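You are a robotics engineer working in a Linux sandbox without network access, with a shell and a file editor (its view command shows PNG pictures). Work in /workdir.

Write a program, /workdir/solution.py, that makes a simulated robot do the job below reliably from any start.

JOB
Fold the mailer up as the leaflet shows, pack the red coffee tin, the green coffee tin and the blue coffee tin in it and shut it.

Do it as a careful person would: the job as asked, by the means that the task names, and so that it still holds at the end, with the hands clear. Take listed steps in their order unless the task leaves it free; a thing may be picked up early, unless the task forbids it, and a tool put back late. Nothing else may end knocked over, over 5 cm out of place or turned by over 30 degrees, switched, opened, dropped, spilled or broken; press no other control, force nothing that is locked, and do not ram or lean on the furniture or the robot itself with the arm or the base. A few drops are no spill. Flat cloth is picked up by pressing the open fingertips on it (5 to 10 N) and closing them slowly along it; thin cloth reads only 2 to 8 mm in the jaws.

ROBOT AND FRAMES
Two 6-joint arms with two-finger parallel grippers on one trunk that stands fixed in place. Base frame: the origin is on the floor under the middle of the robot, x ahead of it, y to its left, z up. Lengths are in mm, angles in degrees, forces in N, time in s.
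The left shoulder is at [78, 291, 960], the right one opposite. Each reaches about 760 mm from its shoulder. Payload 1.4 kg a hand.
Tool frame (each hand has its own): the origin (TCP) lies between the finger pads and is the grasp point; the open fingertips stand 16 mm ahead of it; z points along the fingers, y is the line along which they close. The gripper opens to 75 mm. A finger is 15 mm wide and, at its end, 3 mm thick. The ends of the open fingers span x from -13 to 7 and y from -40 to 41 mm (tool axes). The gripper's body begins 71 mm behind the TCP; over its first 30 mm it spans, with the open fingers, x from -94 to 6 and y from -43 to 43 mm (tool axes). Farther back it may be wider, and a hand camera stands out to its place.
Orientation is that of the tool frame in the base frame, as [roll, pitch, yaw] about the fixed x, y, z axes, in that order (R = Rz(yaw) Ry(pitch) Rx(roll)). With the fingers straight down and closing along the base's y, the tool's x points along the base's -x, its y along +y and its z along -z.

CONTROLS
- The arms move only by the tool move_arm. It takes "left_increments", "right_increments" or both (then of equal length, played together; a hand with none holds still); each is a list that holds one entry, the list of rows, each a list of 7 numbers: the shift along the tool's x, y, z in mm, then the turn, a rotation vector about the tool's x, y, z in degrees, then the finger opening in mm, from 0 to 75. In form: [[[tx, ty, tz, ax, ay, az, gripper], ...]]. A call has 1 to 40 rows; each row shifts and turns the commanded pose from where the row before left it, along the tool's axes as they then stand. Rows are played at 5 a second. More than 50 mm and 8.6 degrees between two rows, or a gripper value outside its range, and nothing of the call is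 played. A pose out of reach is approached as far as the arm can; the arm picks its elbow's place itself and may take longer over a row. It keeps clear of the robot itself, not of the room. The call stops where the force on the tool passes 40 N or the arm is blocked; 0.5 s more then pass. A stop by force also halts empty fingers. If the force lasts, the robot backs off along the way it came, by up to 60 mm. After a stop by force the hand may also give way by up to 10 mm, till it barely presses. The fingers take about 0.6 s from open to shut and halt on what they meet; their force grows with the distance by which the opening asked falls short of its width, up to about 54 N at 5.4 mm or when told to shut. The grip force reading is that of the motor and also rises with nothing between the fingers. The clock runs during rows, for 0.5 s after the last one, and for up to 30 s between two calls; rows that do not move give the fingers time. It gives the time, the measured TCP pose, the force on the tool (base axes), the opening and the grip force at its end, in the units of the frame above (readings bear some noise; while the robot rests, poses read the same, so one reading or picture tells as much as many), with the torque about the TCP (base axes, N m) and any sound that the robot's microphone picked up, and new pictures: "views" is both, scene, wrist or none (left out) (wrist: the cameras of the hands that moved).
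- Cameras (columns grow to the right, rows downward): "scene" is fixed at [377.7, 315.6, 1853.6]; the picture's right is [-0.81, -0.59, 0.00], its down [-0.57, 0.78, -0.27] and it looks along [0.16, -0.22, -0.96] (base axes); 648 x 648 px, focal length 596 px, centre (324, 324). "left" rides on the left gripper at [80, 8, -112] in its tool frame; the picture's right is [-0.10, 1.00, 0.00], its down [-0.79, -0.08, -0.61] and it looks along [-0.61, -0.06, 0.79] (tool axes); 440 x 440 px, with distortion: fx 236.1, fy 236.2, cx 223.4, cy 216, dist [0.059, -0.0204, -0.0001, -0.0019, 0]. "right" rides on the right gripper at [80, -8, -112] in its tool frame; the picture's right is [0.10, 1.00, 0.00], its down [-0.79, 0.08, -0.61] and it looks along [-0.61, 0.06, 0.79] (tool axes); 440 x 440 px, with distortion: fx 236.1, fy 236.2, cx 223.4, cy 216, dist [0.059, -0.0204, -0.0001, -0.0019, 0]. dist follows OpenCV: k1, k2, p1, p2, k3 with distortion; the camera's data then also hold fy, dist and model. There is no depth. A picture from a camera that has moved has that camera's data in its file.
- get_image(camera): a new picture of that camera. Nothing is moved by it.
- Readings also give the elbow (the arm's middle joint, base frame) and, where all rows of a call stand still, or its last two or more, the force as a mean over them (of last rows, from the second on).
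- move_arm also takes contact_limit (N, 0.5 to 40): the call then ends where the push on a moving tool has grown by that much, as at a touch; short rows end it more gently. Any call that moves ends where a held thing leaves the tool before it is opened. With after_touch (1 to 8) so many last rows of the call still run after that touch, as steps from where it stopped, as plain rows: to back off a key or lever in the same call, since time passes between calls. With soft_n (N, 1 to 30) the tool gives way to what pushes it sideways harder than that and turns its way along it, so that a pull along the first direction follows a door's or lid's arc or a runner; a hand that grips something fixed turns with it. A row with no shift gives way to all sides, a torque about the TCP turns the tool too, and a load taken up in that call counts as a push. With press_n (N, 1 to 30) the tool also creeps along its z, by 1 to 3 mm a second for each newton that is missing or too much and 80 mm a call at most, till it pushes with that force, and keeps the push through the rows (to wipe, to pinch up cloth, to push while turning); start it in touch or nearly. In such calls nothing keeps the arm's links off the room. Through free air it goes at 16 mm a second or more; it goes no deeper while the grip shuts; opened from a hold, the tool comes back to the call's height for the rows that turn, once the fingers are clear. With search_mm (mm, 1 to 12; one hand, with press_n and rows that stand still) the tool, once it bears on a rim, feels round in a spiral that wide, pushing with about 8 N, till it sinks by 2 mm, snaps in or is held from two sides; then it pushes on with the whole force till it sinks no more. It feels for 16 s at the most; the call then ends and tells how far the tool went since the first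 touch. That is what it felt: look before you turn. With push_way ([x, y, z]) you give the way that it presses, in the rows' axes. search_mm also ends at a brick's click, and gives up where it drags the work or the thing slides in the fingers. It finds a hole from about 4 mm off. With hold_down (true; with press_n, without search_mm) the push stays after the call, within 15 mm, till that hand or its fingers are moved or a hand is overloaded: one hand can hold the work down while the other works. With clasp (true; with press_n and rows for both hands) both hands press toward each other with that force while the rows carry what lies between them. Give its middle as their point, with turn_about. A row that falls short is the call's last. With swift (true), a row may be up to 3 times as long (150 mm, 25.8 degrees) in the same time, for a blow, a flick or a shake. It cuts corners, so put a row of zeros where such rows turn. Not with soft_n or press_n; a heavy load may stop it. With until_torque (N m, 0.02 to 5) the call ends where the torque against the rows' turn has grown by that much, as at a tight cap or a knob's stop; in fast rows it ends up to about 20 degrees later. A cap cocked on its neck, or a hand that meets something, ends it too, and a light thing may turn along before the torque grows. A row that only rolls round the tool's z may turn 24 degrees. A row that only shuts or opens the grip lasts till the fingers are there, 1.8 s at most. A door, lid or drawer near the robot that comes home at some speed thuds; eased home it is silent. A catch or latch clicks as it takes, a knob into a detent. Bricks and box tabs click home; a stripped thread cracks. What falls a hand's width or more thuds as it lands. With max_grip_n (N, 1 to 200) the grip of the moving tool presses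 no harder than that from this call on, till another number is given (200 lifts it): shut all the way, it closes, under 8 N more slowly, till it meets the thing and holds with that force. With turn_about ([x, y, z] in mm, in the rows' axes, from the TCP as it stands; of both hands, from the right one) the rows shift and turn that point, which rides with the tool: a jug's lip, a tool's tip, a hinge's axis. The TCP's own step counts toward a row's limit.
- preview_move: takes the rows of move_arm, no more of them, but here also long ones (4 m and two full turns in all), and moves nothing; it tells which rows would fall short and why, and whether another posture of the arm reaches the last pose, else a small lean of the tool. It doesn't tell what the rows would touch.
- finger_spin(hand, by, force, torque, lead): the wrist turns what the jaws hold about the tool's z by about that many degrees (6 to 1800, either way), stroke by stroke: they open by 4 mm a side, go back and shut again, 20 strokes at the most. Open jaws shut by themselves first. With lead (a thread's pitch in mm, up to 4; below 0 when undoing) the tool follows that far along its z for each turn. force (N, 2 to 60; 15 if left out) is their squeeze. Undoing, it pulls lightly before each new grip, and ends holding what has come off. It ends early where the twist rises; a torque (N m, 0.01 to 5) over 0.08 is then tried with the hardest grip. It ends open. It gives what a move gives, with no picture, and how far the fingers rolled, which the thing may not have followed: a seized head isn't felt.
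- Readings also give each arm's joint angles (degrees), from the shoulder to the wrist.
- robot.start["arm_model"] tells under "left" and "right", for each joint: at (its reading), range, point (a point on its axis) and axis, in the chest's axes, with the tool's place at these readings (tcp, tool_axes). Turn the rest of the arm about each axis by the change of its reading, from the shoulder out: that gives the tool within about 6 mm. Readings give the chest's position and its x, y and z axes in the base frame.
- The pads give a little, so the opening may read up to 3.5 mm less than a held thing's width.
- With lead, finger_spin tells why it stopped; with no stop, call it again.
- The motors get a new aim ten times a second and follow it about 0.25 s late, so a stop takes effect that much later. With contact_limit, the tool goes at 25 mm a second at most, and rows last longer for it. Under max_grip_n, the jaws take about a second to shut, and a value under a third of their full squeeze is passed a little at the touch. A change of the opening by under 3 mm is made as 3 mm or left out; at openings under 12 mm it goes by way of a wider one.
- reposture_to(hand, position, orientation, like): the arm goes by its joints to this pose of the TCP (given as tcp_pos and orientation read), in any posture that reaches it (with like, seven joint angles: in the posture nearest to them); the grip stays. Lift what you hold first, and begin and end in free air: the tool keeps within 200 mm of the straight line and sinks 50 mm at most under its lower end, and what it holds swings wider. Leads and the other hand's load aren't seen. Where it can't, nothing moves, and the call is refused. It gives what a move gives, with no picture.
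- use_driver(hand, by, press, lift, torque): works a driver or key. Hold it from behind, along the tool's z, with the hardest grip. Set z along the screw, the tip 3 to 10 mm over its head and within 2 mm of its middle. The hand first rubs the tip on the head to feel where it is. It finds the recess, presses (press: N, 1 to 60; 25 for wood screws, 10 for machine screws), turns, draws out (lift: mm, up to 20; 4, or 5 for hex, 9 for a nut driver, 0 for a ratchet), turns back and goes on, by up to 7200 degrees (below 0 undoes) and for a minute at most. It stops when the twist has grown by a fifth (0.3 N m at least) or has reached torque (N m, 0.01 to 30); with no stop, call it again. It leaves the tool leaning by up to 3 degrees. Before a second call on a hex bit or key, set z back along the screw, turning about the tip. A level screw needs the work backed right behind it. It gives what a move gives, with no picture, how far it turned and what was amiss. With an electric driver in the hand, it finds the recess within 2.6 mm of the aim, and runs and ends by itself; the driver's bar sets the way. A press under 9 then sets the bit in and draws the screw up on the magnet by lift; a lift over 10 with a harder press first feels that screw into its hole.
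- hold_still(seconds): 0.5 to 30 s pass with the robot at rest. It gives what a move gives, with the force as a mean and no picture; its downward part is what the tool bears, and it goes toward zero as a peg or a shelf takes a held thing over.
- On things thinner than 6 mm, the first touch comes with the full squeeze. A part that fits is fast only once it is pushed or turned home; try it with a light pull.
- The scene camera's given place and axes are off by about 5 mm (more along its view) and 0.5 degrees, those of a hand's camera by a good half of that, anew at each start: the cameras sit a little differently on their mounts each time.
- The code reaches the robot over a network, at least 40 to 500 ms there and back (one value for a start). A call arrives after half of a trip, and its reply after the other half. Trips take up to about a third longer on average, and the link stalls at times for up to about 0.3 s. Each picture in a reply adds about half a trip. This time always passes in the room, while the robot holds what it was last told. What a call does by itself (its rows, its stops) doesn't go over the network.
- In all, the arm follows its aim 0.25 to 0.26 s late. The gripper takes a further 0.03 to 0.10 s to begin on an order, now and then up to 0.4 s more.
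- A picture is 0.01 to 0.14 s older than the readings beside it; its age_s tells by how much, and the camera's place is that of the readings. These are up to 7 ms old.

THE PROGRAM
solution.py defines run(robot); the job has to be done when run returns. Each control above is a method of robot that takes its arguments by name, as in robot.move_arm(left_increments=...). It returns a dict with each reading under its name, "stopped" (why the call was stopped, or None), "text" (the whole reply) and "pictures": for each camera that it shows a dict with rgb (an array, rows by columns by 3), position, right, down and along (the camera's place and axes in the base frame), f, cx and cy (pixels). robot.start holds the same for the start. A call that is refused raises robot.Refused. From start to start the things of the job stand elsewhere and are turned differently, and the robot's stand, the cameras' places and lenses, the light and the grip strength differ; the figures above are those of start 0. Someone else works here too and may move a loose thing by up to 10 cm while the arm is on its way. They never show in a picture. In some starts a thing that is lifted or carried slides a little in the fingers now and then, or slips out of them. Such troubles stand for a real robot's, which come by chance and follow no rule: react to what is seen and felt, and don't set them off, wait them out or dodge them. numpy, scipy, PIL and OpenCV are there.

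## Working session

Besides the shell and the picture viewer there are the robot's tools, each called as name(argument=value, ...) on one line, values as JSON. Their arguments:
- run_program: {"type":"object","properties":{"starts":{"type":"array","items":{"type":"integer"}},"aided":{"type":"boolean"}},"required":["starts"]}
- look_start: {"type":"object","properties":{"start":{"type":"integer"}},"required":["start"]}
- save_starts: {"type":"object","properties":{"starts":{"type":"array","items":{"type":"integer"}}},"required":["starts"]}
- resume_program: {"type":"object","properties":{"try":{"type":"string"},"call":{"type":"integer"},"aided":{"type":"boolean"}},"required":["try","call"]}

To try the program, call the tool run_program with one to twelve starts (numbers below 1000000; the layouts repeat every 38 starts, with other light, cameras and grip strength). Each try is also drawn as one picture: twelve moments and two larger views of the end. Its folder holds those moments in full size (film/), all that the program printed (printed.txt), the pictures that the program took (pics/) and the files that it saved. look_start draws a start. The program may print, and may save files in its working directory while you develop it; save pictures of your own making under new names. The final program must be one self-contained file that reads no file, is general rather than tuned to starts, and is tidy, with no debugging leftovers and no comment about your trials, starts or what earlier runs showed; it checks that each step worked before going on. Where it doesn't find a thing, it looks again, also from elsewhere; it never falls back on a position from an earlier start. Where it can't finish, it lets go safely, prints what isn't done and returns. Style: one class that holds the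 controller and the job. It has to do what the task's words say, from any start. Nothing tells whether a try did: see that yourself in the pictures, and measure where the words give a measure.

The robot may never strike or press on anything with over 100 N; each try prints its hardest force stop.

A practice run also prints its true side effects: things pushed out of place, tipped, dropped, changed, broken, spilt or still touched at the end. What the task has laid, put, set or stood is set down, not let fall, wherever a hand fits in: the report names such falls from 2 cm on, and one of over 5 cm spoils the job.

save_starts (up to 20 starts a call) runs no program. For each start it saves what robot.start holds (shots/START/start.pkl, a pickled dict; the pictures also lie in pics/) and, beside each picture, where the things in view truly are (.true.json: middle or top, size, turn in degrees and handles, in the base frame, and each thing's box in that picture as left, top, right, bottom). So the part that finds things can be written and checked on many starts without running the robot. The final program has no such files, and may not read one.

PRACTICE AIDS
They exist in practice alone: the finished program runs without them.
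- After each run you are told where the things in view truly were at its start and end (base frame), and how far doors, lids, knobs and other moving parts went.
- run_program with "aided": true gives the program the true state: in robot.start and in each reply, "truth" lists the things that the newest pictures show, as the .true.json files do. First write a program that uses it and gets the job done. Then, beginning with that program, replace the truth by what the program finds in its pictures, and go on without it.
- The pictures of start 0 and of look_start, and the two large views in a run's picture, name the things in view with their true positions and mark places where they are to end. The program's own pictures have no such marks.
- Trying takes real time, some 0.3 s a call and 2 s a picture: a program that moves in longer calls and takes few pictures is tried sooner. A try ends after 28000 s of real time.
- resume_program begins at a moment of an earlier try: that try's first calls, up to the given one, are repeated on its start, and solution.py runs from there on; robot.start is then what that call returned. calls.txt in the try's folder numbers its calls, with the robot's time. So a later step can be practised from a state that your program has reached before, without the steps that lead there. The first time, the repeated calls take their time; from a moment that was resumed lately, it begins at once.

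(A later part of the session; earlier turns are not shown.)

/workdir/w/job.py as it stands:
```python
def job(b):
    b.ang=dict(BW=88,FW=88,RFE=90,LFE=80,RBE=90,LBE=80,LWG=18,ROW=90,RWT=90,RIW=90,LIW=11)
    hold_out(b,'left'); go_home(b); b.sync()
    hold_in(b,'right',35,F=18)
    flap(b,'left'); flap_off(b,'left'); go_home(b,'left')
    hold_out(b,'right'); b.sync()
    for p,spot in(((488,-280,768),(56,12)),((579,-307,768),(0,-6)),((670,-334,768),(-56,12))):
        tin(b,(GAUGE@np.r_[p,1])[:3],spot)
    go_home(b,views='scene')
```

```bash
cd /workdir; ls; ls w; wc -l w/*.py; cat w/mk.sh; cat w/base2.py
```

```text
pics
runs
shots
solution.py
start0
w
base0.py
base1.py
base2.py
cal.pkl
calx.pkl
crop.py
flat.py
geo.py
job.py
job_a.py
kin.py
lay.pkl
lay.py
leaf.png
lg.sh
m.png
mk.sh
mock.py
model.py
mont.py
ov0.png
ov1.png
ov2.png
ov3.png
ovx.png
r0.png
rect.py
res.py
s0.png
steps1.py
steps2.py
steps3.py
t1.py
t10.py
t2.py
t3.py
t4.py
t5.py
t6.py
t7.py
t8.py
t9.py
   75 w/base0.py
  103 w/base1.py
  139 w/base2.py
   12 w/crop.py
   91 w/flat.py
   23 w/geo.py
    9 w/job.py
    8 w/job_a.py
   29 w/kin.py
   23 w/lay.py
   33 w/mock.py
   43 w/model.py
   12 w/mont.py
   23 w/rect.py
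    1 w/res.py
  106 w/steps1.py
   60 w/steps2.py
   19 w/steps3.py
   14 w/t1.py
   32 w/t10.py
   16 w/t2.py
   37 w/t3.py
   18 w/t4.py
   13 w/t5.py
   27 w/t6.py
   22 w/t7.py
   14 w/t8.py
   31 w/t9.py
 1033 total
# usage: mk.sh start [try call]
cd /workdir
python3 - "$@" > w/res.py <<'P'
import sys,pickle,glob
print('RESUME=',repr(pickle.load(open(glob.glob(f'runs/{sys.argv[2]}_*/states.pkl')[0],'rb'))[int(sys.argv[3])]) if len(sys.argv)>2 else None)
P
cat w/res.py w/base2.py w/steps*.py w/job.py > solution.py; python3 w/mock.py ${1:-14}
import numpy as np, cv2, pickle, json
from scipy.spatial.transform import Rotation as Rot
np.set_printoptions(formatter={'float':lambda x:f'{x:.0f}' if abs(x)>=20 else f'{x:.1f}'},precision=1,suppress=True,linewidth=200)
inv=np.linalg.inv
HANDS=('left','right')
def T_of(p,R=np.eye(3)):
    T=np.eye(4);T[:3,:3]=R;T[:3,3]=p;return T
def unit(v):
    v=np.array(v,float);return v/np.linalg.norm(v)
def axes(z,x):
    z=unit(z);x=np.array(x,float);x=unit(x-z*(x@z));return np.column_stack([x,np.cross(z,x),z])
def rot(ax,deg): return Rot.from_rotvec(unit(ax)*np.radians(deg)).as_matrix()
def delta(x): return T_of(x[:3],Rot.from_rotvec(np.radians(x[3:])).as_matrix())
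def vec(D): return np.r_[D[:3,3],np.degrees(Rot.from_matrix(D[:3,:3]).as_rotvec())]
def about(p,ax,deg): return T_of(p)@T_of([0,0,0],rot(ax,deg))@T_of(-np.array(p,float))
def tip(p,R,at=(2.5,0,14)): return T_of(np.array(p,float)-R@np.array(at,float),R)
def sn(a): return np.sin(np.radians(a))
def cs(a): return np.cos(np.radians(a))
def ik(hand,T):
    R=T[:3,:3];p=T[:3,3]
    W=p-166.5*R[:,2]-44*R[:,0]
    d=W-[60,300 if hand=='left' else -300,960.]; az=np.arctan2(d[1],d[0]); er=np.array([np.cos(az),np.sin(az),0]); et=np.array([-er[1],er[0],0])
    z=R[:,2]; q5=np.arcsin(np.clip(z@et,-1,1)); pit=np.arctan2(z@er,z[2])%(2*np.pi)
    d4=er*np.sin(pit)+np.array([0,0,1])*np.cos(pit)
    J4=d-73.9*d4; r=J4@er-20; h=J4[2]; L=np.hypot(r,h)
    c=(L*L-264**2-252.2**2)/(2*264*252.2)
    e=np.arccos(np.clip(c,-1,1)); q2=np.arctan2(r,h)-np.arctan2(252.2*np.sin(e),264+252.2*np.cos(e)); q3=e+np.radians(13.77)
    q4=pit-q2-q3
    x0=np.cross(et,d4); y0=np.cross(z,x0)
    q6=np.arctan2(R[:,0]@y0,R[:,0]@x0)
    return np.degrees([az,q2,q3,q4,q5,q6]),L
HULL=np.array([[85,0,-122,1],[-44,0,-166,1],[-10,30,-90,1],[-10,-30,-90,1],[-75,30,-90,1],[-75,-30,-90,1],[0,0,10,1.]]).T; HR=np.array([25,40,22,22,22,22,12])
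def margin(hand,T):
    q,L=ik(hand,T); p=T@HULL
    return min((np.hypot(np.maximum(p[0]-150,0),np.maximum(p[2]-850,0))-HR).min(),516-L,(88-abs(q[3]))*3,(88-abs(q[4]))*3,(118-abs(q[5]))*3,(118-q[1])*3,(175-q[2])*3)
def fk(hand,q):
    a,q2,q3,q4,q5,q6=np.radians(q); er=np.array([np.cos(a),np.sin(a),0]); et=np.array([-er[1],er[0],0]); ez=np.array([0,0,1.])
    dd=lambda t: er*np.sin(t)+ez*np.cos(t)
    d4=dd(q2+q3+q4)
    W=np.array([60,300 if hand=='left' else -300,960.])+20*er+264*dd(q2)+252.2*dd(q2+q3-np.radians(13.77))+73.9*d4
    z=d4*np.cos(q5)+et*np.sin(q5); x0=np.cross(et,d4); x=x0*np.cos(q6)+np.cross(z,x0)*np.sin(q6)
    return T_of(W+166.5*z+44*x,np.column_stack([x,np.cross(z,x),z]))
CAL={14:{'left':[-1.11,-0.16,0.71,-0.6,1.64,-1.27],'right':[-0.79,0.63,0,2.04,-0.8,1.75]}}
FLEX=.13

STIFF=np.array([300,380,220,13,13.5,10.])
def give(h,q,force,at):
    """joint lead (deg) that makes the tool push with force (base axes) at the tool point at"""
    p=np.r_[at,1]; P=fk(h,q)@p
    J=np.array([(fk(h,q+d)@p-P)[:3] for d in np.eye(6)*.01])/1000/np.radians(.01)
    return np.degrees(J@force/STIFF)*(1+FLEX)
class Stop(Exception): pass
class W:
    def __init__(s,T=None,grip=None,F=None,at=(2.5,0,14),ang=None): s.ang=ang;s.T=T;s.grip=grip;s.F=F;s.at=at
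class B:
    def __init__(s,robot,M,dq):
        s.r=robot; s.last=robot.start; s.dq={h:np.array(dq[h]) for h in HANDS}
        s.cmd={h:s.read(h) for h in HANDS}; s.M=M
        s.des={h:M@s.now(h) for h in HANDS}; s.lead={h:np.zeros(6) for h in HANDS}
        s.grip={h:float(np.clip(s.last[h+'_grip_width'],0,75)) for h in HANDS}
        s.ang={}; s.log=[]; s.f=open('log.txt','w'); s.n=0; s.th={}; s.states={}
        if RESUME:
            st=pickle.loads(RESUME); s.__dict__.update(st)
    def keep(s): s.states[s.n]=pickle.dumps({k:getattr(s,k) for k in('cmd','des','lead','grip','M','n','th','dq','ang')})
    def p(s,*a): print(*a,file=s.f,flush=True)
    def read(s,h): return T_of(s.last[h+'_tcp_pos'],Rot.from_euler('xyz',s.last[h+'_orientation'],degrees=True).as_matrix())
    def now(s,h): q=ik(h,s.read(h))[0]; return inv(s.M)@fk(h,q+s.dq[h]-FLEX*(ik(h,s.cmd[h])[0]-q))
    def aim(s,h): return inv(s.M)@s.des[h]
    def force(s,h): return s.M[:3,:3].T@s.last.get(h+'_mean force',s.last[h+'_contact_force'])
    def torque(s,h): return s.M[:3,:3].T@s.last[h+'_torque']
    def width(s,h): return s.last[h+'_grip_width']
    def go(s,tag='',step=30,ang=7,hold=0,joint=False,at=(2.5,0,14),quiet=False,**kw):
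        tg={h:kw.pop(h) for h in HANDS if h in kw}
        tg={h:(v if isinstance(v,list) else [v]) for h,v in tg.items()}
        K=max(len(v) for v in tg.values()); rows={h:[] for h in tg}
        for k in range(K):
            seg={}; n=1; a0=dict(s.ang); g0=dict(s.grip)
            for h,v in tg.items():
                w=v[min(k,len(v)-1)]
                w=W(*w) if isinstance(w,tuple) else w if isinstance(w,W) else W(w)
                if w.grip is not None: s.grip[h]=w.grip
                if w.ang: s.ang.update(w.ang)
                A=s.des[h]; Z=A if w.T is None else s.M@w.T
                lead=give(h,ik(h,Z)[0],s.M[:3,:3]@w.F,w.at) if w.F is not None else s.lead[h] if w.T is None else np.zeros(6)
                seg[h]=(A,Z,lead); d=vec(inv(s.cmd[h])@fk(h,ik(h,Z)[0]+lead-s.dq[h]))
                n=max(n,np.linalg.norm(d[:3])/step,np.linalg.norm(d[3:])/ang)
            n=int(np.ceil(n*(1.25 if joint else 1)-1e-6))
            for h,(A,Z,lead) in seg.items():
                d=vec(inv(A)@Z); qa,qb=ik(h,A)[0],ik(h,Z)[0]; mm=99
                for i in range(1,n+1):
                    q=qa+(qb-qa)*i/n if joint else ik(h,A@delta(d*i/n))[0]
                    T=fk(h,q-s.dq[h]+s.lead[h]+(lead-s.lead[h])*i/n); mm=min(mm,margin(h,T),99 if joint else 516-ik(h,A@delta(d*i/n))[1])
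                    if type(s.r).__name__=='Mock': s.r.check(tag,h,k,inv(s.M)@fk(h,q),s.grip[h],{x:a0.get(x,0)+(v-a0.get(x,0))*i/n for x,v in s.ang.items()})
                    rows[h].append([*map(float,vec(inv(s.cmd[h])@T)),float(s.grip[h])]); s.cmd[h]=T
                s.des[h]=Z; s.lead[h]=lead
                if mm<2: s.p('  !! margin',tag,h,k,round(mm,1),ik(h,T)[0]); print('margin',tag,h,k,round(mm,1),ik(h,T)[0])
        for h in tg: rows[h]+=[[0,0,0,0,0,0,float(s.grip[h])]]*hold
        N=len(rows[h]); views=kw.pop('views',None); bad=False
        for i in range(0,N,40):
            a={h+'_increments':[rows[h][i:i+40]] for h in tg}
            if views and i+40>=N: a['views']=views
            s.last=s.r.move_arm(**a,**kw); s.n+=1
            for l in s.last.get('text','').split('\n'):
                if 'reach' in l or 'sound' in l or 'heard' in l or 'click' in l: s.p('  !!',tag,l[:250]); bad|='reach' in l
            if s.last['stopped'] or bad: break
        s.log.append((tag,dict(s.cmd),s.last))
        for h in tg:
            T=s.now(h); A=s.aim(h)
            if not quiet or s.last['stopped']: s.p(s.n,tag,h[0],(T@np.r_[at,1])[:3],'e',((T-A)@np.r_[at,1])[:3],'r',vec(T@inv(A))[3:],'F',s.force(h),'w',s.last[h+'_grip_width'],(s.last['stopped'] or '')[:110],s.last.get('sound',''))
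        if views or not quiet: s.truth()
        if s.last['stopped']:
            for h in tg: s.cmd[h]=s.read(h); s.des[h]=s.M@s.now(h); s.lead[h]=np.zeros(6)
        s.keep()
        if bad or (s.last['stopped'] and 'contact_limit' not in kw): raise Stop
        return s.last
    def look(s,cam='scene'):
        r=s.r.get_image(camera=cam); s.n+=1; s.log.append(('img',dict(s.cmd),r)); s.truth(r); s.keep(); return r
    def truth(s,r=None):
        o=[]
        for t in (r or s.last).get('truth') or []:
            if t['name']=='mailer':
                s.th['M']=t; d=vec(inv(s.M)@GAUGE@MT(*t['centre'][:2],t['yaw'])); o.append(f"@{d[0]:.0f},{d[1]:.0f},{d[5]:.0f}"+(f",tilt{t['tilt']}" if t['tilt'] else ''))
            elif 'now' in t:
                k=''.join(w[0] for w in t['name'].split()[1:]).upper().replace('LW','WG') if 'wing' in t['name'] else ''.join(w[0] for w in t['name'].split()[1:]).upper()
                if abs(t['now']-s.th.get('_'+k,0))>.7: o.append(k+f"={t['now']:.0f}"); s.th['_'+k]=t['now']
                s.th[k]=t['now']
        s.p("   truth"," ".join(sorted(o)))
    def sync(s,M=None):
        if 'M' in s.th and type(s.r).__name__!='Mock': t=s.th['M']; s.M=GAUGE@MT(*t['centre'][:2],t['yaw'])
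        elif M is not None: s.M=M
        s.keep()
    def done(s): pickle.dump(s.log,open('log.pkl','wb')); pickle.dump(s.states,open('states.pkl','wb')); s.p('# calls',s.n)
def MT(x,y,yaw): return delta([x,y,740,0,0,yaw])
GAUGE=MT(353,66,-102)@delta([3.58,-2.64,0,0,0,-.7])@inv(MT(353,66,-102))
def run(robot):
    b=B(robot,GAUGE@MT(353,66,-102),CAL[14])
    try: job(b)
    except Stop: pass
    b.done()
```

```bash
cd /workdir; cat w/model.py; cat w/steps1.py; cat w/steps2.py; cat w/steps3.py; cat w/job.py; cat w/mock.py
```

```text
import numpy as np, cv2
from scipy.spatial.transform import Rotation as Rot
def _about(p,ax,deg):
    T=np.eye(4); T[:3,:3]=Rot.from_rotvec(np.array(ax,float)*np.radians(deg)).as_matrix(); T[:3,3]=p-T[:3,:3]@p; return T
def rect(a,b,c,d): return [(a,c),(b,c),(b,d),(a,d)]
PAN={'F':(None,None,None,rect(-108.3,108.3,-66.5,66.5)),
 'FW':('F',(0,-66.5),(0,-1),rect(-105,105,-128.7,-66.5)),
 'BW':('F',(0,66.5),(0,1),rect(-105,105,66.5,129.5)),
 'L':('BW',(0,129.5),(0,1),rect(-97.2,97.2,129.5,256.5)),
 'TF':('L',(0,256.5),(0,1),[(92,256.5),(92,295),(86,308),(73,313.5),(-73,313.5),(-86,308),(-92,295),(-92,256.5)])}
for s,n in((1,'R'),(-1,'L')):
    for f,w in((-1,'F'),(1,'B')):
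        PAN[n+w+'E']=(w+'W',(s*105,0),(s,0),[(s*u,f*v) for u,v in[(105,69),(166,69),(166,112),(143,124.5),(105,127)]])
    PAN[n+'OW']=('F',(s*108.3,0),(s,0),rect(s*108.3,s*171.4,-66,66))
    PAN[n+'WT']=(n+'OW',(s*171.4,0),(s,0),rect(s*171.4,s*178.2,-62.5,62.5))
    PAN[n+'IW']=(n+'WT',(s*178.2,0),(s,0),[(s*178.2,-62.5),(s*238,-60),(s*238,60),(s*178.2,62.5)])
    PAN[n+'WG']=('L',(s*97.2,0),(s,0),[(s*u,v) for u,v in[(97.2,130.5),(112,137),(130,153),(143,172),(150,188),(150,232),(97.2,251)]])
def frames(ang):
    T={'F':np.eye(4)}
    for k,(par,p,out,_) in PAN.items():
        if par: T[k]=T[par]@_about(np.array([*p,1.5]),np.cross([*out,0],[0,0,1]),ang.get(k,0))
    return T
DM={}
for k,v in PAN.items():
    m=np.ones((800,800),np.uint8); cv2.fillPoly(m,[np.round(np.array(v[3])+400).astype(np.int32)],0); DM[k]=cv2.distanceTransform(m,cv2.DIST_L2,5)
def grip_pts(hand,w):
    P=[]
    for z in np.arange(14,-72,-5.):
        x0=np.interp(-z,[-16,0,24,39,48,50],[-3,-20,-40,-60,-85,-94]); t=np.interp(14-z,[0,20,40,65,85],[2.75,6,11,21,24])
        for x in np.linspace(x0,7,max(2,int((7-x0)/8))):
            tt=t if x>-45 else min(t,10)
            for sy in(1,-1): P+=[(x,sy*w/2,z),(x,sy*min(w/2+tt,max(43,w/2+3)),z)]
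    P+=[(x,y,z) for x in np.linspace(-94,6,9) for y in np.linspace(-43,43,7) for z in(-71,-86,-101)]
    cy=8 if hand=='left' else -8
    P+=[(85+a,cy+b,-122+c) for a in(-17,0,17) for b in(-15,0,15) for c in(-17,0,17)]+[(x,0,-118) for x in range(0,70,10)]
    P+=[(-44+33*np.cos(a),33*np.sin(a),z) for a in np.arange(12)*np.pi/6 for z in(-115,-140,-165,-195)]
    return np.array(P)
def clear(hand,T,w,ang,skip=12):
    P=grip_pts(hand,w); P=P[P[:,2]<14-skip]; Q=P@T[:3,:3].T+T[:3,3]; r={'table':Q[:,2].min()}
    for k,F in frames(ang).items():
        q=(Q-F[:3,3])@F[:3,:3]; i=np.clip(np.round(q[:,:2]+400).astype(int),0,799)
        r[k]=np.hypot(DM[k][i[:,1],i[:,0]],q[:,2]-1.5).min()-1.5
    return r
TIP=(2.5,0,14)
SIDE={'right':1,'left':-1}; OTHER={'left':'right','right':'left'}
def SL(h,lean,yaw=0,fwd=0):
    s=SIDE[h]; return rot([1,0,0],fwd)@rot([0,0,-s],yaw)@axes([-s*sn(lean),0,-cs(lean)],[0,-1,0])
def FL(h,lean,fwd=0,yaw=0):
    s=SIDE[h]; return rot([0,0,-s],yaw)@rot([1,0,0],fwd)@axes([-s*sn(lean),0,-cs(lean)],[s,0,0])
def P(p,R): return tip(p,R,TIP)
def park(h): return P([SIDE[h]*250,-30,170],SL(h,25 if h=='right' else 5))
def away(h): return P([SIDE[h]*(400 if h=='right' else 300),-60,170],SL(h,0))
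def hold(b,h,u,v,R,F=13,z=110):
    b.go('hold',**{h:[(P([u,v,z],R),0)]},joint=True,quiet=True)
    b.go('hold',**{h:[P([u,v,14],R)]},quiet=True)
    b.go('hold',**{h:[P([u,v,3],R),W(P([u,v,3],R),F=[0,0,-F],at=TIP)]},step=4,hold=1)
def unhold(b,h,way=(0,0,90)):
    T=b.aim(h); b.go('unhold',**{h:[T,T_of([0,0,8])@T]},step=6,quiet=True)
    b.go('unhold',**{h:[T_of(way)@T]},quiet=True)
def drag(b,x,y,yaw,F=12,v0=0):
    D=inv(b.M)@MT(x,y,yaw); d=vec(D); R={h:SL(h,20 if h=='right' else 0,0,15 if v0 else 0) for h in HANDS}
    p={h:np.array([SIDE[h]*140,v0,0.]) for h in HANDS}
    def Q(h,t,z=3,F=0,fr=0):
        q=(delta(d*t)@np.r_[p[h],1])[:3]; way=unit((D@np.r_[p[h],1])[:3]-p[h])
        return W(P(q+[0,0,z],rot([0,0,1],d[5]*t)@R[h]),0,way*fr*F+[0,0,-F],TIP)
    both=lambda *ks: {h:[Q(h,*k) for k in ks] for h in HANDS}
    b.go('over',**both((0,100)),joint=True,quiet=True)
    b.go('down',**both((0,14)),quiet=True)
    b.go('press',**both((0,3),(0,3,F)),step=4,hold=1)
    b.go('drag',**both((.1,3,F,.2),(.5,3,F,.25),(1,3,F,.25)),step=10,hold=1)
    b.go('up',**both((1,3,F),(1,3),(1,14)),step=6,quiet=True)
    b.go('up',**both((1,100)),quiet=True)
    b.go('park',left=park('left'),right=park('right'),joint=True,quiet=True,views='scene')
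    b.sync(MT(x,y,yaw))
def pinch(b,edge,out,top=36,N=11,Pn=24,gap=7,tilt=4.3):
    out=np.array([*out,0.]); ax=np.cross(out,[0,0,1]); down=np.array([0,0,-1.]); e=np.array([*edge,0.]); best=[]
    for h in HANDS:
        for xdir in(ax,-ax):
            for fwd in range(-30,31,5):
                R0=rot(ax,-tilt)@axes(-xdir*sn(fwd)+down*cs(fwd),xdir); cx=6 if fwd>5 else -1 if fwd<-5 else 2.5; sy=-np.sign(R0[:,1]@out)
                T0=tip(e+out*gap,R0,(cx,-sy*37.5,14)); T1=about(e-out*65,ax,top+4)@T0
                m=min(margin(h,b.M@T) for T in(T0,T_of([0,0,70])@T0,T1,T_of([0,0,30])@T1))
                best.append((min(m,12)-abs(fwd)*.2+m*.001,h,fwd,cx,sy,T0,m))
    _,h,fwd,cx,sy,T0,m=max(best,key=lambda c:c[0]); b.p('# pinch',edge,h,fwd,round(m))
    IN=(cx,sy*37.5,14); OUT=(cx,-sy*37.5,14); up=lambda z,T=T0: T_of([0,0,z])@T
    o=OTHER[h]
    if np.linalg.norm((b.aim(o)-away(o))[:3,3])>20: b.go('away',**{o:away(o)},joint=True,quiet=True)
    b.go('pre',**{h:(up(70),75)},joint=True,quiet=True)
    b.go('down',**{h:up(10)},hold=1,at=OUT)
    b.go('land',**{h:[T0,W(T0,F=down*10,at=OUT)]},step=3,hold=1,at=OUT)
    for k in range(4):
        b.go('load',**{h:W(about((b.now(h)@np.r_[OUT,1])[:3],ax,.6)@b.now(h),F=down*Pn*.9,at=IN)},step=5,hold=1,at=IN)
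        lever=b.torque(h)@ax*1000/max(b.force(h)[2],1); b.p('# lever',round(lever))
        if lever<-10: break
    T=b.aim(h); b.go('close',**{h:W(grip=0)},hold=6,max_grip_n=N,at=IN)
    w=b.width(h); IN=(cx,sy*w/2,14); T=b.now(h); p=(T@np.r_[IN,1])[:3]; p[2]=(b.aim(h)@np.r_[IN,1])[2]; T=tip(p,T[:3,:3],IN)
    Q=lambda a,F,grip=None: W(about(p,ax,a)@T,grip,down*F,IN)
    b.go('rot',**{h:[Q(0,Pn),Q(12,Pn)]},ang=2.5,at=IN)
    b.go('rot',**{h:Q(top,Pn+2)},ang=2.5,at=IN)
    T=b.aim(h); b.go('open',**{h:[W(T,75),W(T_of([0,0,6])@T)]},step=12,hold=1,max_grip_n=200,quiet=True)
    b.go('off',**{h:[T_of([0,0,35])@T,up(70)]},views='scene',quiet=True)
    b.sync()
def backwall(b):
    h='left'; o='right'; s=-1
    at=lambda a,u,r=134: np.array([s*u,66.5+r*cs(a),1.5+r*sn(a)])
    LOW=(2.5,39,14)
    wedge=lambda a,u,F=None: W(tip(at(a,u),rot([1,0,0],max(a-10,0)*.5)@SL(h,66,22),LOW),75,F,LOW)
    b.go('pre',**{h:wedge(15,180)},joint=True,quiet=True)
    hold(b,o,75,-25,SL(o,50,30),F=22)
    b.go('low',**{h:[wedge(4,170),wedge(.6,162)]},step=8,hold=1,at=LOW)
    b.go('under',**{h:[wedge(.6,140),wedge(1,115),wedge(5,105),wedge(8,95)]},step=8,at=LOW)
    b.go('lift',**{h:[wedge(a,95) for a in np.linspace(8,78,7)[1:]]},step=12,at=LOW)
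    b.go('out',**{h:[wedge(55,95),wedge(32,100),wedge(28,175)]},step=15,views='scene',at=LOW)
    def arc(a,u=100,r=134):
        R=SL(h,np.interp(a,[0,30,90,130],[52,52,40,30]),np.interp(a,[0,15,45,80],[25,25,15,0]),np.interp(a,[0,90,150],[0,0,10]))
        return W(P(at(a,u,r),R),0)
    b.go('pre',**{h:[(b.aim(h),0),arc(10,175),arc(4,165)]},hold=1,quiet=True)
    b.go('under',**{h:[arc(4,105)]},step=12)
    rr=lambda a: np.interp(a,[40,90,120,143],[134,150,145,120])
    sweep=lambda a1,a2: [arc(a,105 if a<40 else 88,rr(a)) for a in np.linspace(a1,a2,int(abs(a2-a1)/12)+2)[1:]]
    b.go('sweep',**{h:sweep(4,108)},step=14,hold=1,views='scene')
    b.go('return',**{h:sweep(108,40)},step=20,hold=1,views='scene')
    unhold(b,o,(70,0,50)); b.sync()
    hold(b,o,143,-35,SL(o,45,10),F=24,z=50)
    for a1,a2 in((40,120),(120,143)):
        b.go('sweep',**{h:sweep(a1,a2)},step=14,hold=1,views='scene')
    b.go('slide',**{h:[arc(146,88,90),arc(143,88,62),arc(140,88,52)]},step=12,hold=1,views='scene')
    for a,F in((150,10),(160,18),(163,26)):
        b.go('press',**{h:W(arc(a-5,88,52).T,0,np.array([0,-sn(a),cs(a)])*F,TIP)},step=6,hold=2,views='scene')
    b.go('return',**{h:[arc(a,88,52) for a in np.linspace(150,60,9)]+[arc(40,88,70),arc(40,200,75)]},step=15,hold=1,views='scene')
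    unhold(b,o,(60,0,110))
    b.sync()
def frontwall(b):
    h='right'; o='left'
    def arc(a,r,F=None):
        return W(P([75,-66.5-r*cs(a),1.5+r*sn(a)],FL(h,25,np.interp(a,[0,60,120],[22,22,10]))),0,F,TIP)
    b.go('pre',**{h:(T_of([0,0,100])@arc(2,75).T,0)},joint=True,quiet=True)
    b.go('pre',**{o:(P([-190,0,130],FL(o,40)),0)},joint=True,quiet=True)
    hold(b,o,-10,12,FL(o,40,10),F=22,z=90)
    b.go('down',**{h:[arc(8,74),arc(2,72)]},step=20,hold=1)
    push=lambda a,n,t: np.array([0,n*cs(a)+t*sn(a),-n*sn(a)+t*cs(a)])
    b.go('touch',**{h:[arc(2,61),arc(2,60,push(13,5,0))]},step=5,hold=1)
    b.go('lift',**{h:[arc(12,59,push(22,5,3)),arc(25,57,push(35,4,4.5))]},step=5,views='scene')
    b.go('lift',**{h:[arc(40,54,push(48,2,4.5)),arc(55,51,push(62,1,4.5)),arc(70,50,push(75,0,4.5)),arc(85,50,push(90,0,4.5))]},step=8,views='scene')
    b.go('over',**{h:[arc(a,50,push(a,0,5)) for a in(100,115,130)]},step=8,hold=1,views='scene')
    for a,F in((145,10),(155,18),(163,25)): b.go('over',**{h:arc(a-3,50,push(a,0,F))},step=6,hold=2,views='scene')
    b.go('back',**{h:[arc(a,50) for a in(150,130,110,90,70,60)]+[T_of([0,-10,70])@arc(60,50).T]},step=15,views='scene')
    unhold(b,o,(-40,0,110))
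    b.sync()
def home(h): return P([SIDE[h]*215,-65,150],FL(h,20))
def go_home(b,*hs,**kw): b.go('home',**{h:(home(h),0) for h in hs or HANDS},joint=True,quiet=True,**kw)
def hold_in(b,h,u,v=-5,F=15):
    R=FL(h,30,5); go_home(b,h)
    b.go('hold',**{h:[P([u,-40,130],R),P([u,v,70],R),P([u,v,14],R)]},quiet=True)
    b.go('hold',**{h:[P([u,v,3],R),W(P([u,v,3],R),F=[0,0,-F],at=TIP)]},step=4,hold=1)
def hold_out(b,h):
    T=b.aim(h); b.go('unhold',**{h:[T,T_of([0,0,8])@T]},step=6,quiet=True)
    b.go('unhold',**{h:[T_of([0,0,67])@T,T_of([0,-35,127])@T,home(h)]},quiet=True)
def ear(b,h,f,th=88,top=160):
    s=SIDE[h]; er=np.array([0,f*cs(th),sn(th)]); n=np.array([0,-f*sn(th),cs(th)]); U=np.array([s,0,0.]); R=SL(h,58,25) if f>0 else FL(h,40,5)
    RR=lambda a: SL(h,np.interp(a,[40,160],[58,50]),np.interp(a,[40,160],[25,52])) if f>0 else FL(h,40,np.interp(a,[60,160],[5,-12]))
    E=h[0].upper()+('BE' if f>0 else 'FE')
    def arc(a,r=42,e=None): return W(P(np.array([105*s,66.5*f,1.5])+22*er+r*(U*cs(a)+n*sn(a))+4*(U*sn(a)-n*cs(a)),RR(a)),0,ang={E:e} if e else None)
    if f>0: pre=[P([s*215,0,90],R),P([s*205,105,45],R),P([s*185,120,24],R),P([s*140,120,24],R)]
    else: pre=[P([s*140,-127,100],R),P([s*140,-127,24],R)]
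    b.go('pre',**{h:pre[0]},joint=True,quiet=True)
    b.go('in',**{h:pre[1:]},quiet=True)
    b.go('ear',**{h:[arc(a,e=a) for a in np.linspace(-32,top,12)]},step=14,hold=1,views='scene')
    b.go('back',**{h:[arc(a,e=max(a,88)) for a in np.linspace(top,65,5)[1:]]+[T_of([s*50,-f*10,70])@arc(65).T]},step=20,views='scene',quiet=True)
def flap(b,h,v=-10):
    s=SIDE[h]; X=lambda u,z: np.array([s*u,v,z]); RR=lambda lean,pitch: SL(h,lean)@rot([0,1,0],-pitch); N=h[0].upper()
    sy=np.sign(SL(h,50)[2,1]); UP=lambda w:(2.5,sy*(w/2+1.4),13)
    def rise(a,r,lean=58,pitch=0): return W(P(X(108.3+r*cs(a),1.5+r*sn(a)),RR(lean,pitch)),0,ang={N+'OW':max(a-8,0)})
    def roll(phi,r=42):
        I=np.array([108.3-6.8*sn(phi/2),64.6+6.8*cs(phi/2)]); u=I+r*np.array([-sn(phi),cs(phi)])+3*np.array([cs(phi),sn(phi)])
        if phi<60: w=64*phi/60; lean=50
        else:
            d=np.array([111.5,np.interp(phi,[90,120,150,180],[42,38,28,22.6])])-u; w=np.hypot(*d)-2.8; lean=np.degrees(np.arctan2(-d[1],d[0]))
        return W(tip(X(*u),RR(lean,np.interp(phi,[0,60],[10,22])),UP(w)),w,ang={N+'OW':90,N+'WT':phi/2,N+'IW':phi/2,N+'FE':90,N+'BE':90})
    def lift(a,r,lean,n=0,t=0):
        w=rise(a,r,lean); w.F=np.array([-s*(n*cs(a+8)+t*sn(a+8)),0,-n*sn(a+8)+t*cs(a+8)]); return w
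    b.go('pre',**{h:(T_of([0,0,70])@rise(0,142,28).T,0)},joint=True,quiet=True)
    b.go('low',**{h:[rise(4,142,28),rise(1,140,28)]},step=15,hold=1)
    b.go('touch',**{h:[lift(1,130,28),lift(1,129,28,3)]},step=5,hold=1,views='scene')
    b.go('under',**{h:[lift(8,127,30,3,1),lift(16,124,36,3,1.5),lift(28,119,44,2,1.5)]},step=7,views='scene')
    b.go('raise',**{h:[rise(42,112,52),rise(55,110,54),rise(70,110,53,5),rise(80,112,50,10),roll(0)]},step=14,hold=1,views='scene')
    b.go('roll',**{h:[roll(p) for p in(15,30,45,60,75,90,105,120)]},step=6,views='scene')
    b.go('roll',**{h:[roll(p) for p in(135,150,160)]},step=6,hold=1,views='scene')
    T=T_of([0,0,8])@roll(180).T; Y=[0,s,0]; o=X(111,30)
    b.go('squeeze',**{h:W(T,0)},step=6,hold=5,views='scene',max_grip_n=28)
    b.go('rock',**{h:[about(o,Y,9)@T,about(o,Y,9)@T,about(o,Y,9)@T,T]},ang=2,hold=2,views='scene')
    b.go('light',**{h:W(T,0)},hold=2,max_grip_n=14,quiet=True)
    b.go('down',**{h:W(T,0,[0,0,-22],TIP)},step=4,hold=3,views='scene')
    b.go('ease',**{h:W(T_of([0,0,-4])@T,0)},step=4,quiet=True)
def flap_off(b,h):
    T=b.aim(h); b.go('off',**{h:[W(T,34),T,T_of([0,0,50])@T,T_of([SIDE[h]*30,-45,100])@T]},step=20,views='scene',max_grip_n=200)
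def nudge(b,h,f):
    s=SIDE[h]; k='BW' if f>0 else 'FW'; R=SL(h,58,0) if f>0 else FL(h,25,15)
    Q=lambda a,u: W(P([s*u,f*(66.5+44*cs(a)+7),1.5+44*sn(a)],R),0,ang={k:max(a,86)})
    if f>0:
        b.go('pre',**{h:P([s*205,0,110],R)},joint=True,quiet=True)
        b.go('nudge',**{h:[P([s*205,100,50],R),Q(65,92),Q(85,92),Q(105,92),Q(85,92),Q(65,92),P([s*205,100,50],R),P([s*205,0,110],R)]},step=15,views='scene')
    else:
        b.go('pre',**{h:T_of([0,0,60])@Q(60,50).T},joint=True,quiet=True)
        b.go('nudge',**{h:[Q(60,50),Q(85,50),Q(105,50),Q(85,50),Q(60,50),T_of([0,0,60])@Q(60,50).T]},step=15,views='scene')
def side(b,h):
    o=OTHER[h]; go_home(b); hold_in(b,o,-40*SIDE[h])
    ear(b,h,1); go_home(b,h); ear(b,h,-1); go_home(b,h)
    hold_out(b,o); b.sync()
def tin(b,p,spot,h='right'):
    """p: base position of the tin's middle"""
    s=SIDE[h]; Mi=inv(b.M); c=(Mi@np.r_[p,1])[:3]; best=[]
    for lean in range(0,55,5):
        def ok(q,yaws): return max((min(min(margin(h,b.M@T_of(np.r_[q[:2],z],FL(h,lean,0,y))) for z in(q[2],110)),15)-abs(y-yaws[len(yaws)//2])*.05,y) for y in yaws)
        a=ok(c+[0,0,5],range(20,130,5)); d=ok(np.r_[spot,26],range(0,45,5))
        best.append((min(a[0],d[0])-lean*.1,lean,a[1],d[1]))
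    m,lean,y1,y2=max(best); b.p('# tin',c,round(m),lean,y1,y2)
    A=lambda z: T_of(np.r_[c[:2],c[2]+z],FL(h,lean,0,y1)); Z=lambda z: T_of(np.r_[spot,21.5+z],FL(h,lean,0,y2))
    b.go('pre',**{h:(A(80),75)},joint=True,quiet=True)
    b.go('down',**{h:[A(30),A(7)]},step=15,hold=2,at=(0,0,0),views='both')
    b.go('grip',**{h:W(grip=0)},hold=6,max_grip_n=30,at=(0,0,0))
    b.go('lift',**{h:[A(40),A(85)]},step=15,hold=4,at=(0,0,0))
    b.go('carry',**{h:T_of([0,-30,0])@Z(95)},joint=True,quiet=True)
    b.go('lower',**{h:[Z(80),Z(20),Z(8)]},step=15,hold=1,at=(0,0,0),views='scene')
    b.go('set',**{h:[Z(3)]},step=3,hold=2,at=(0,0,0))
    b.go('open',**{h:[W(grip=68)]},hold=3,max_grip_n=200,quiet=True)
    b.go('up',**{h:[Z(70),T_of([0,-40,0])@Z(110)]},views='scene',quiet=True)
    b.p('#',[(Mi@GAUGE@np.r_[t['centre'],1])[:3] for t in b.last['truth'] if t['name']=='coffee tin'])
def job(b):
    b.ang=dict(BW=88,FW=88,RFE=90,LFE=80,RBE=90,LBE=80,LWG=18,ROW=90,RWT=90,RIW=90,LIW=11)
    hold_out(b,'left'); go_home(b); b.sync()
    hold_in(b,'right',35,F=18)
    flap(b,'left'); flap_off(b,'left'); go_home(b,'left')
    hold_out(b,'right'); b.sync()
    for p,spot in(((488,-280,768),(56,12)),((579,-307,768),(0,-6)),((670,-334,768),(-56,12))):
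        tin(b,(GAUGE@np.r_[p,1])[:3],spot)
    go_home(b,views='scene')
"""Offline stand-in: perfect tracking, no physics. usage: mock.py start"""
import sys,pickle,os,importlib.util,numpy as np
from scipy.spatial.transform import Rotation as Rot
LIM=float(os.environ.get('LIM',6))
class Mock:
    class Refused(Exception): pass
    def __init__(s,st):
        s.start=st; s.st=dict(st); s.t=0; s.st['truth']=[dict(t,now=15) if 'now' in t else t for t in __import__('json').load(open(f'/workdir/shots/{sys.argv[1]}/pics/000_scene.true.json'))['things']]
    hits={}
    def check(s,tag,h,k,T,w,ang):
        import model
        for p,d in model.clear(h,T,w,ang).items():
            if d<(LIM if p not in('table','F') else 1.5) and d<s.hits.get((tag,h[0],p),(99,))[0]: s.hits[tag,h[0],p]=(round(d),k)
    def move_arm(s,**kw):
        if s.hits: print('near',*{f'{t}/{h}' for t,h,p in s.hits},*[f'{p}:{d}@{k}' for (t,h,p),(d,k) in s.hits.items()]); s.hits={}
        s.st=dict(s.st)
        for h in('left','right'):
            if h+'_increments' not in kw: continue
            p=np.array(s.st[h+'_tcp_pos']); R=Rot.from_euler('xyz',s.st[h+'_orientation'],degrees=True)
            rows=kw[h+'_increments'][0]; assert 1<=len(rows)<=40
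            for r in rows:
                assert np.linalg.norm(r[:3])<=50 and np.linalg.norm(r[3:6])<=8.6 and 0<=r[6]<=75,r
                p=p+R.apply(r[:3]); R=R*Rot.from_rotvec(r[3:6],degrees=True)
            s.st[h+'_tcp_pos']=p; s.st[h+'_orientation']=R.as_euler('xyz',degrees=True); s.st[h+'_grip_width']=rows[-1][6]
        for h in('left','right'): s.st[h+'_grip_width']=max(s.st[h+'_grip_width'],0) if 'max_grip_n' not in kw or kw['max_grip_n']>100 else 68
        s.st['time_s']+=len(rows)*.2+.7
        return s.st
    def get_image(s,camera): return s.st
    def hold_still(s,seconds): return s.st
if __name__=='__main__':
    st=pickle.load(open(f'/workdir/shots/{sys.argv[1]}/start.pkl','rb'))
    sp=importlib.util.spec_from_file_location('sol','/workdir/solution.py'); m=importlib.util.module_from_spec(sp); sp.loader.exec_module(m)
    os.makedirs('/tmp/mock',exist_ok=True); os.chdir('/tmp/mock'); r=Mock(st); m.run(r); print('mock time',round(r.st['time_s']))
```

```bash
cd /workdir; ls runs/040_start14 runs/040_start14/pics | head -80; cat w/crop.py w/lg.sh w/lay.py; sh w/mk.sh 14 040 166
```

```text
runs/040_start14:
calls.txt
film
film.png
log.pkl
log.txt
pics
printed.txt
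solution.py
states.pkl

runs/040_start14/pics:
204_scene.json
204_scene.png
205_scene.json
205_scene.png
206_scene.json
206_scene.png
207_scene.json
207_scene.png
208_scene.json
208_scene.png
209_scene.json
209_scene.png
210_scene.json
210_scene.png
"""crop.py run n1 n2 ... : zoomed crops of scene pictures round the mailer"""
import sys,cv2,glob,numpy as np
d=glob.glob(f'/workdir/runs/{sys.argv[1]}_*')[0]; fs=sorted(glob.glob(d+'/pics/*_scene.png'))
idx=[int(a) for a in sys.argv[2:]]; ims=[]
import os
x0,y0,w=map(int,os.environ.get('BOX','170,270,300').split(',')); S=int(os.environ.get('S',420))
for i in idx:
    im=cv2.resize(cv2.imread(fs[i])[y0:y0+w,x0:x0+w],(S,S),interpolation=cv2.INTER_CUBIC); im=np.clip(im*1.25,0,255).astype(np.uint8)
    cv2.putText(im,str(i),(5,20),0,.6,(0,255,255),2); ims.append(im)
c=min(len(ims),3)
while len(ims)%c: ims.append(ims[0]*0)
cv2.imwrite('/workdir/w/m.png',np.vstack([np.hstack(ims[i:i+c]) for i in range(0,len(ims),c)]))
cut -c1-${1:-150} $(ls -d /workdir/runs/* | tail -1)/log.txt | sed 's/,741.0//; s/tilt0//' | awk '/^time_s/{skip=1} /^[0-9]+ |^   truth|^  !!|^#/{skip=0} !skip' | sed -z 's/ *\n   truth/ |/g; s/  */ /g'
import json,pickle,numpy as np,cv2,sys
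sys.path.insert(0,'w')
from rect import proj
from flat import OUT
L=[];ims=[]
for s in range(38):
    d=pickle.load(open(f'shots/{s}/start.pkl','rb')); t=json.load(open(f'shots/{s}/pics/000_scene.true.json'))['things']
    m=[x for x in t if x['name']=='mailer'][0]; tins=np.array([x['centre'][:2] for x in t if x['name']=='coffee tin'])
    L.append((s,m['centre'][:2],m['yaw'],tins))
    Y,X=np.meshgrid(np.arange(620,-520,-5.),np.arange(950,50,-5.))
    q=proj(d['pictures']['scene'],np.stack([X,Y,X*0+741],-1)).astype(np.float32)
    im=cv2.remap(d['pictures']['scene']['rgb'][:,:,::-1].copy(),q[...,0],q[...,1],cv2.INTER_AREA)
    im=np.clip(im*(110/im[im.sum(2)>0].mean()),0,255).astype(np.uint8)
    a=np.radians(m['yaw']); P=OUT@np.array([[np.cos(a),np.sin(a)],[-np.sin(a),np.cos(a)]])+m['centre'][:2]
    px=lambda P: np.stack([(620-P[:,1])/5,(950-P[:,0])/5],1).round().astype(np.int32)
    cv2.polylines(im,[px(P)],True,(255,255,0),1); cv2.line(im,(124,180),(124,170),(0,0,255),2)
    cv2.putText(im,str(s),(3,175),0,.5,(0,255,255),1); ims.append(im)
pickle.dump(L,open('w/lay.pkl','wb'))
while len(ims)%7: ims.append(ims[0]*0)
cv2.imwrite('w/m.png',np.vstack([np.hstack(ims[i:i+7]) for i in range(0,len(ims),7)]))
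for s,c,y,t in L:
    a=np.radians(y); R=np.array([[np.cos(a),np.sin(a)],[-np.sin(a),np.cos(a)]])
    print(s,c,y,((t-c)@R.T).round().astype(int).tolist())
near touch/l LIW:6@1
near raise/l LIW:-1@3
near roll/l LWG:-1@3 LOW:3@7 LFE:6@7 LWT:6@7
near roll/l LFE:3@1 LOW:0@1 LWT:2@2 LWG:1@0 LBE:5@2 LIW:4@2
near squeeze/l LFE:-1@0 LBE:1@0 LOW:-1@0 LWT:-1@0 LIW:-1@0 LWG:6@0
near rock/l LFE:-1@3 LBE:1@0 LOW:-1@3 LWT:-1@3 LIW:-1@3 LWG:3@2
near light/l LFE:-1@0 LBE:1@0 LOW:0@0 LWT:-1@0 LIW:-1@0 LWG:6@0
near down/l LFE:-1@0 LBE:1@0 LOW:0@0 LWT:-1@0 LIW:-1@0 LWG:6@0
near ease/l LFE:-1@0 LBE:0@0 LOW:0@0 LWT:-1@0 LIW:-1@0 LWG:6@0
near off/l LIW:2@1 LWG:2@0
near carry/r RWG:-1@0 L:3@0 TF:-1@0
near lower/r L:-1@2 TF:-1@0
near set/r L:-1@0
near open/r BW:4@0 L:-1@0
near up/r L:-1@0 TF:0@0
near pre/r TF:-1@0 L:-1@0 RWG:-1@0
near carry/r TF:-1@0 RWG:-1@0 L:-1@0
near pre/r L:-1@0 TF:-1@0 RWG:-1@0
near carry/r L:-1@0 TF:-1@0 RWG:-1@0
near lower/r TF:6@1 L:4@2
near set/r L:3@0
near open/r L:-1@0 LIW:2@0
near up/r L:-1@0 TF:2@0
mock time 138
```

View /workdir/start0/pics/000_scene.png

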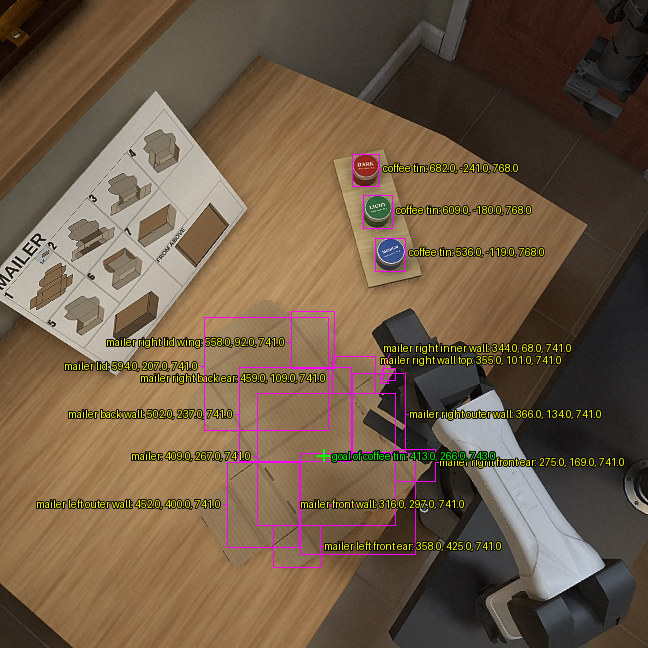

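```bash
cd /workdir; python3 w/crop.py 040 -1 -2 -3; cat runs/040_start14/log.txt | cut -c1-200
```

```text
161 light r [106 -7.8 31] e [1.1 1.8 1.1] r [0.5 -0.2 -0.2] F [0.5 -0.1 2.6] w 9.0  
   truth @1,-0,0
# 13.0 9.0 None
162 down10 r [106 -6.8 29] e [1.2 2.8 -0.6] r [0.6 -0.0 -0.2] F [0.1 -0.3 12.5] w 9.0  
   truth @1,-0,0 RIW=108 RWT=72
# 14.3 9.0 None
  !! down18 heard: click, click
163 down18 r [106 -8.8 27] e [0.7 0.8 -2.2] r [0.6 0.1 -0.1] F [0.2 -0.6 18.8] w 9.2  
   truth @1,-0,0 BW=88 FW=88 RIW=100 RWT=80
# 14.7 9.2 None
164 down25 r [107 -10.2 23] e [1.8 -0.6 -6.4] r [0.7 0.1 -0.2] F [-1.4 2.0 21] w 9.2  
   truth @1,-0,0
# 15.6 9.2 None
165 open r [108 -10.8 26] e [2.7 -1.2 -3.6] r [-0.2 -0.1 0.2] F [0.1 0.4 -1.1] w 30.2  
   truth @1,-0,0 RIW=98
# 0.0 30.2 None
166 off r [110 -42 114] e [1.9 -1.2 -2.0] r [0.0 -0.1 0.1] F [-0.0 -0.1 -1.0] w 30.2  
   truth @1,-0,0
# calls 166
```

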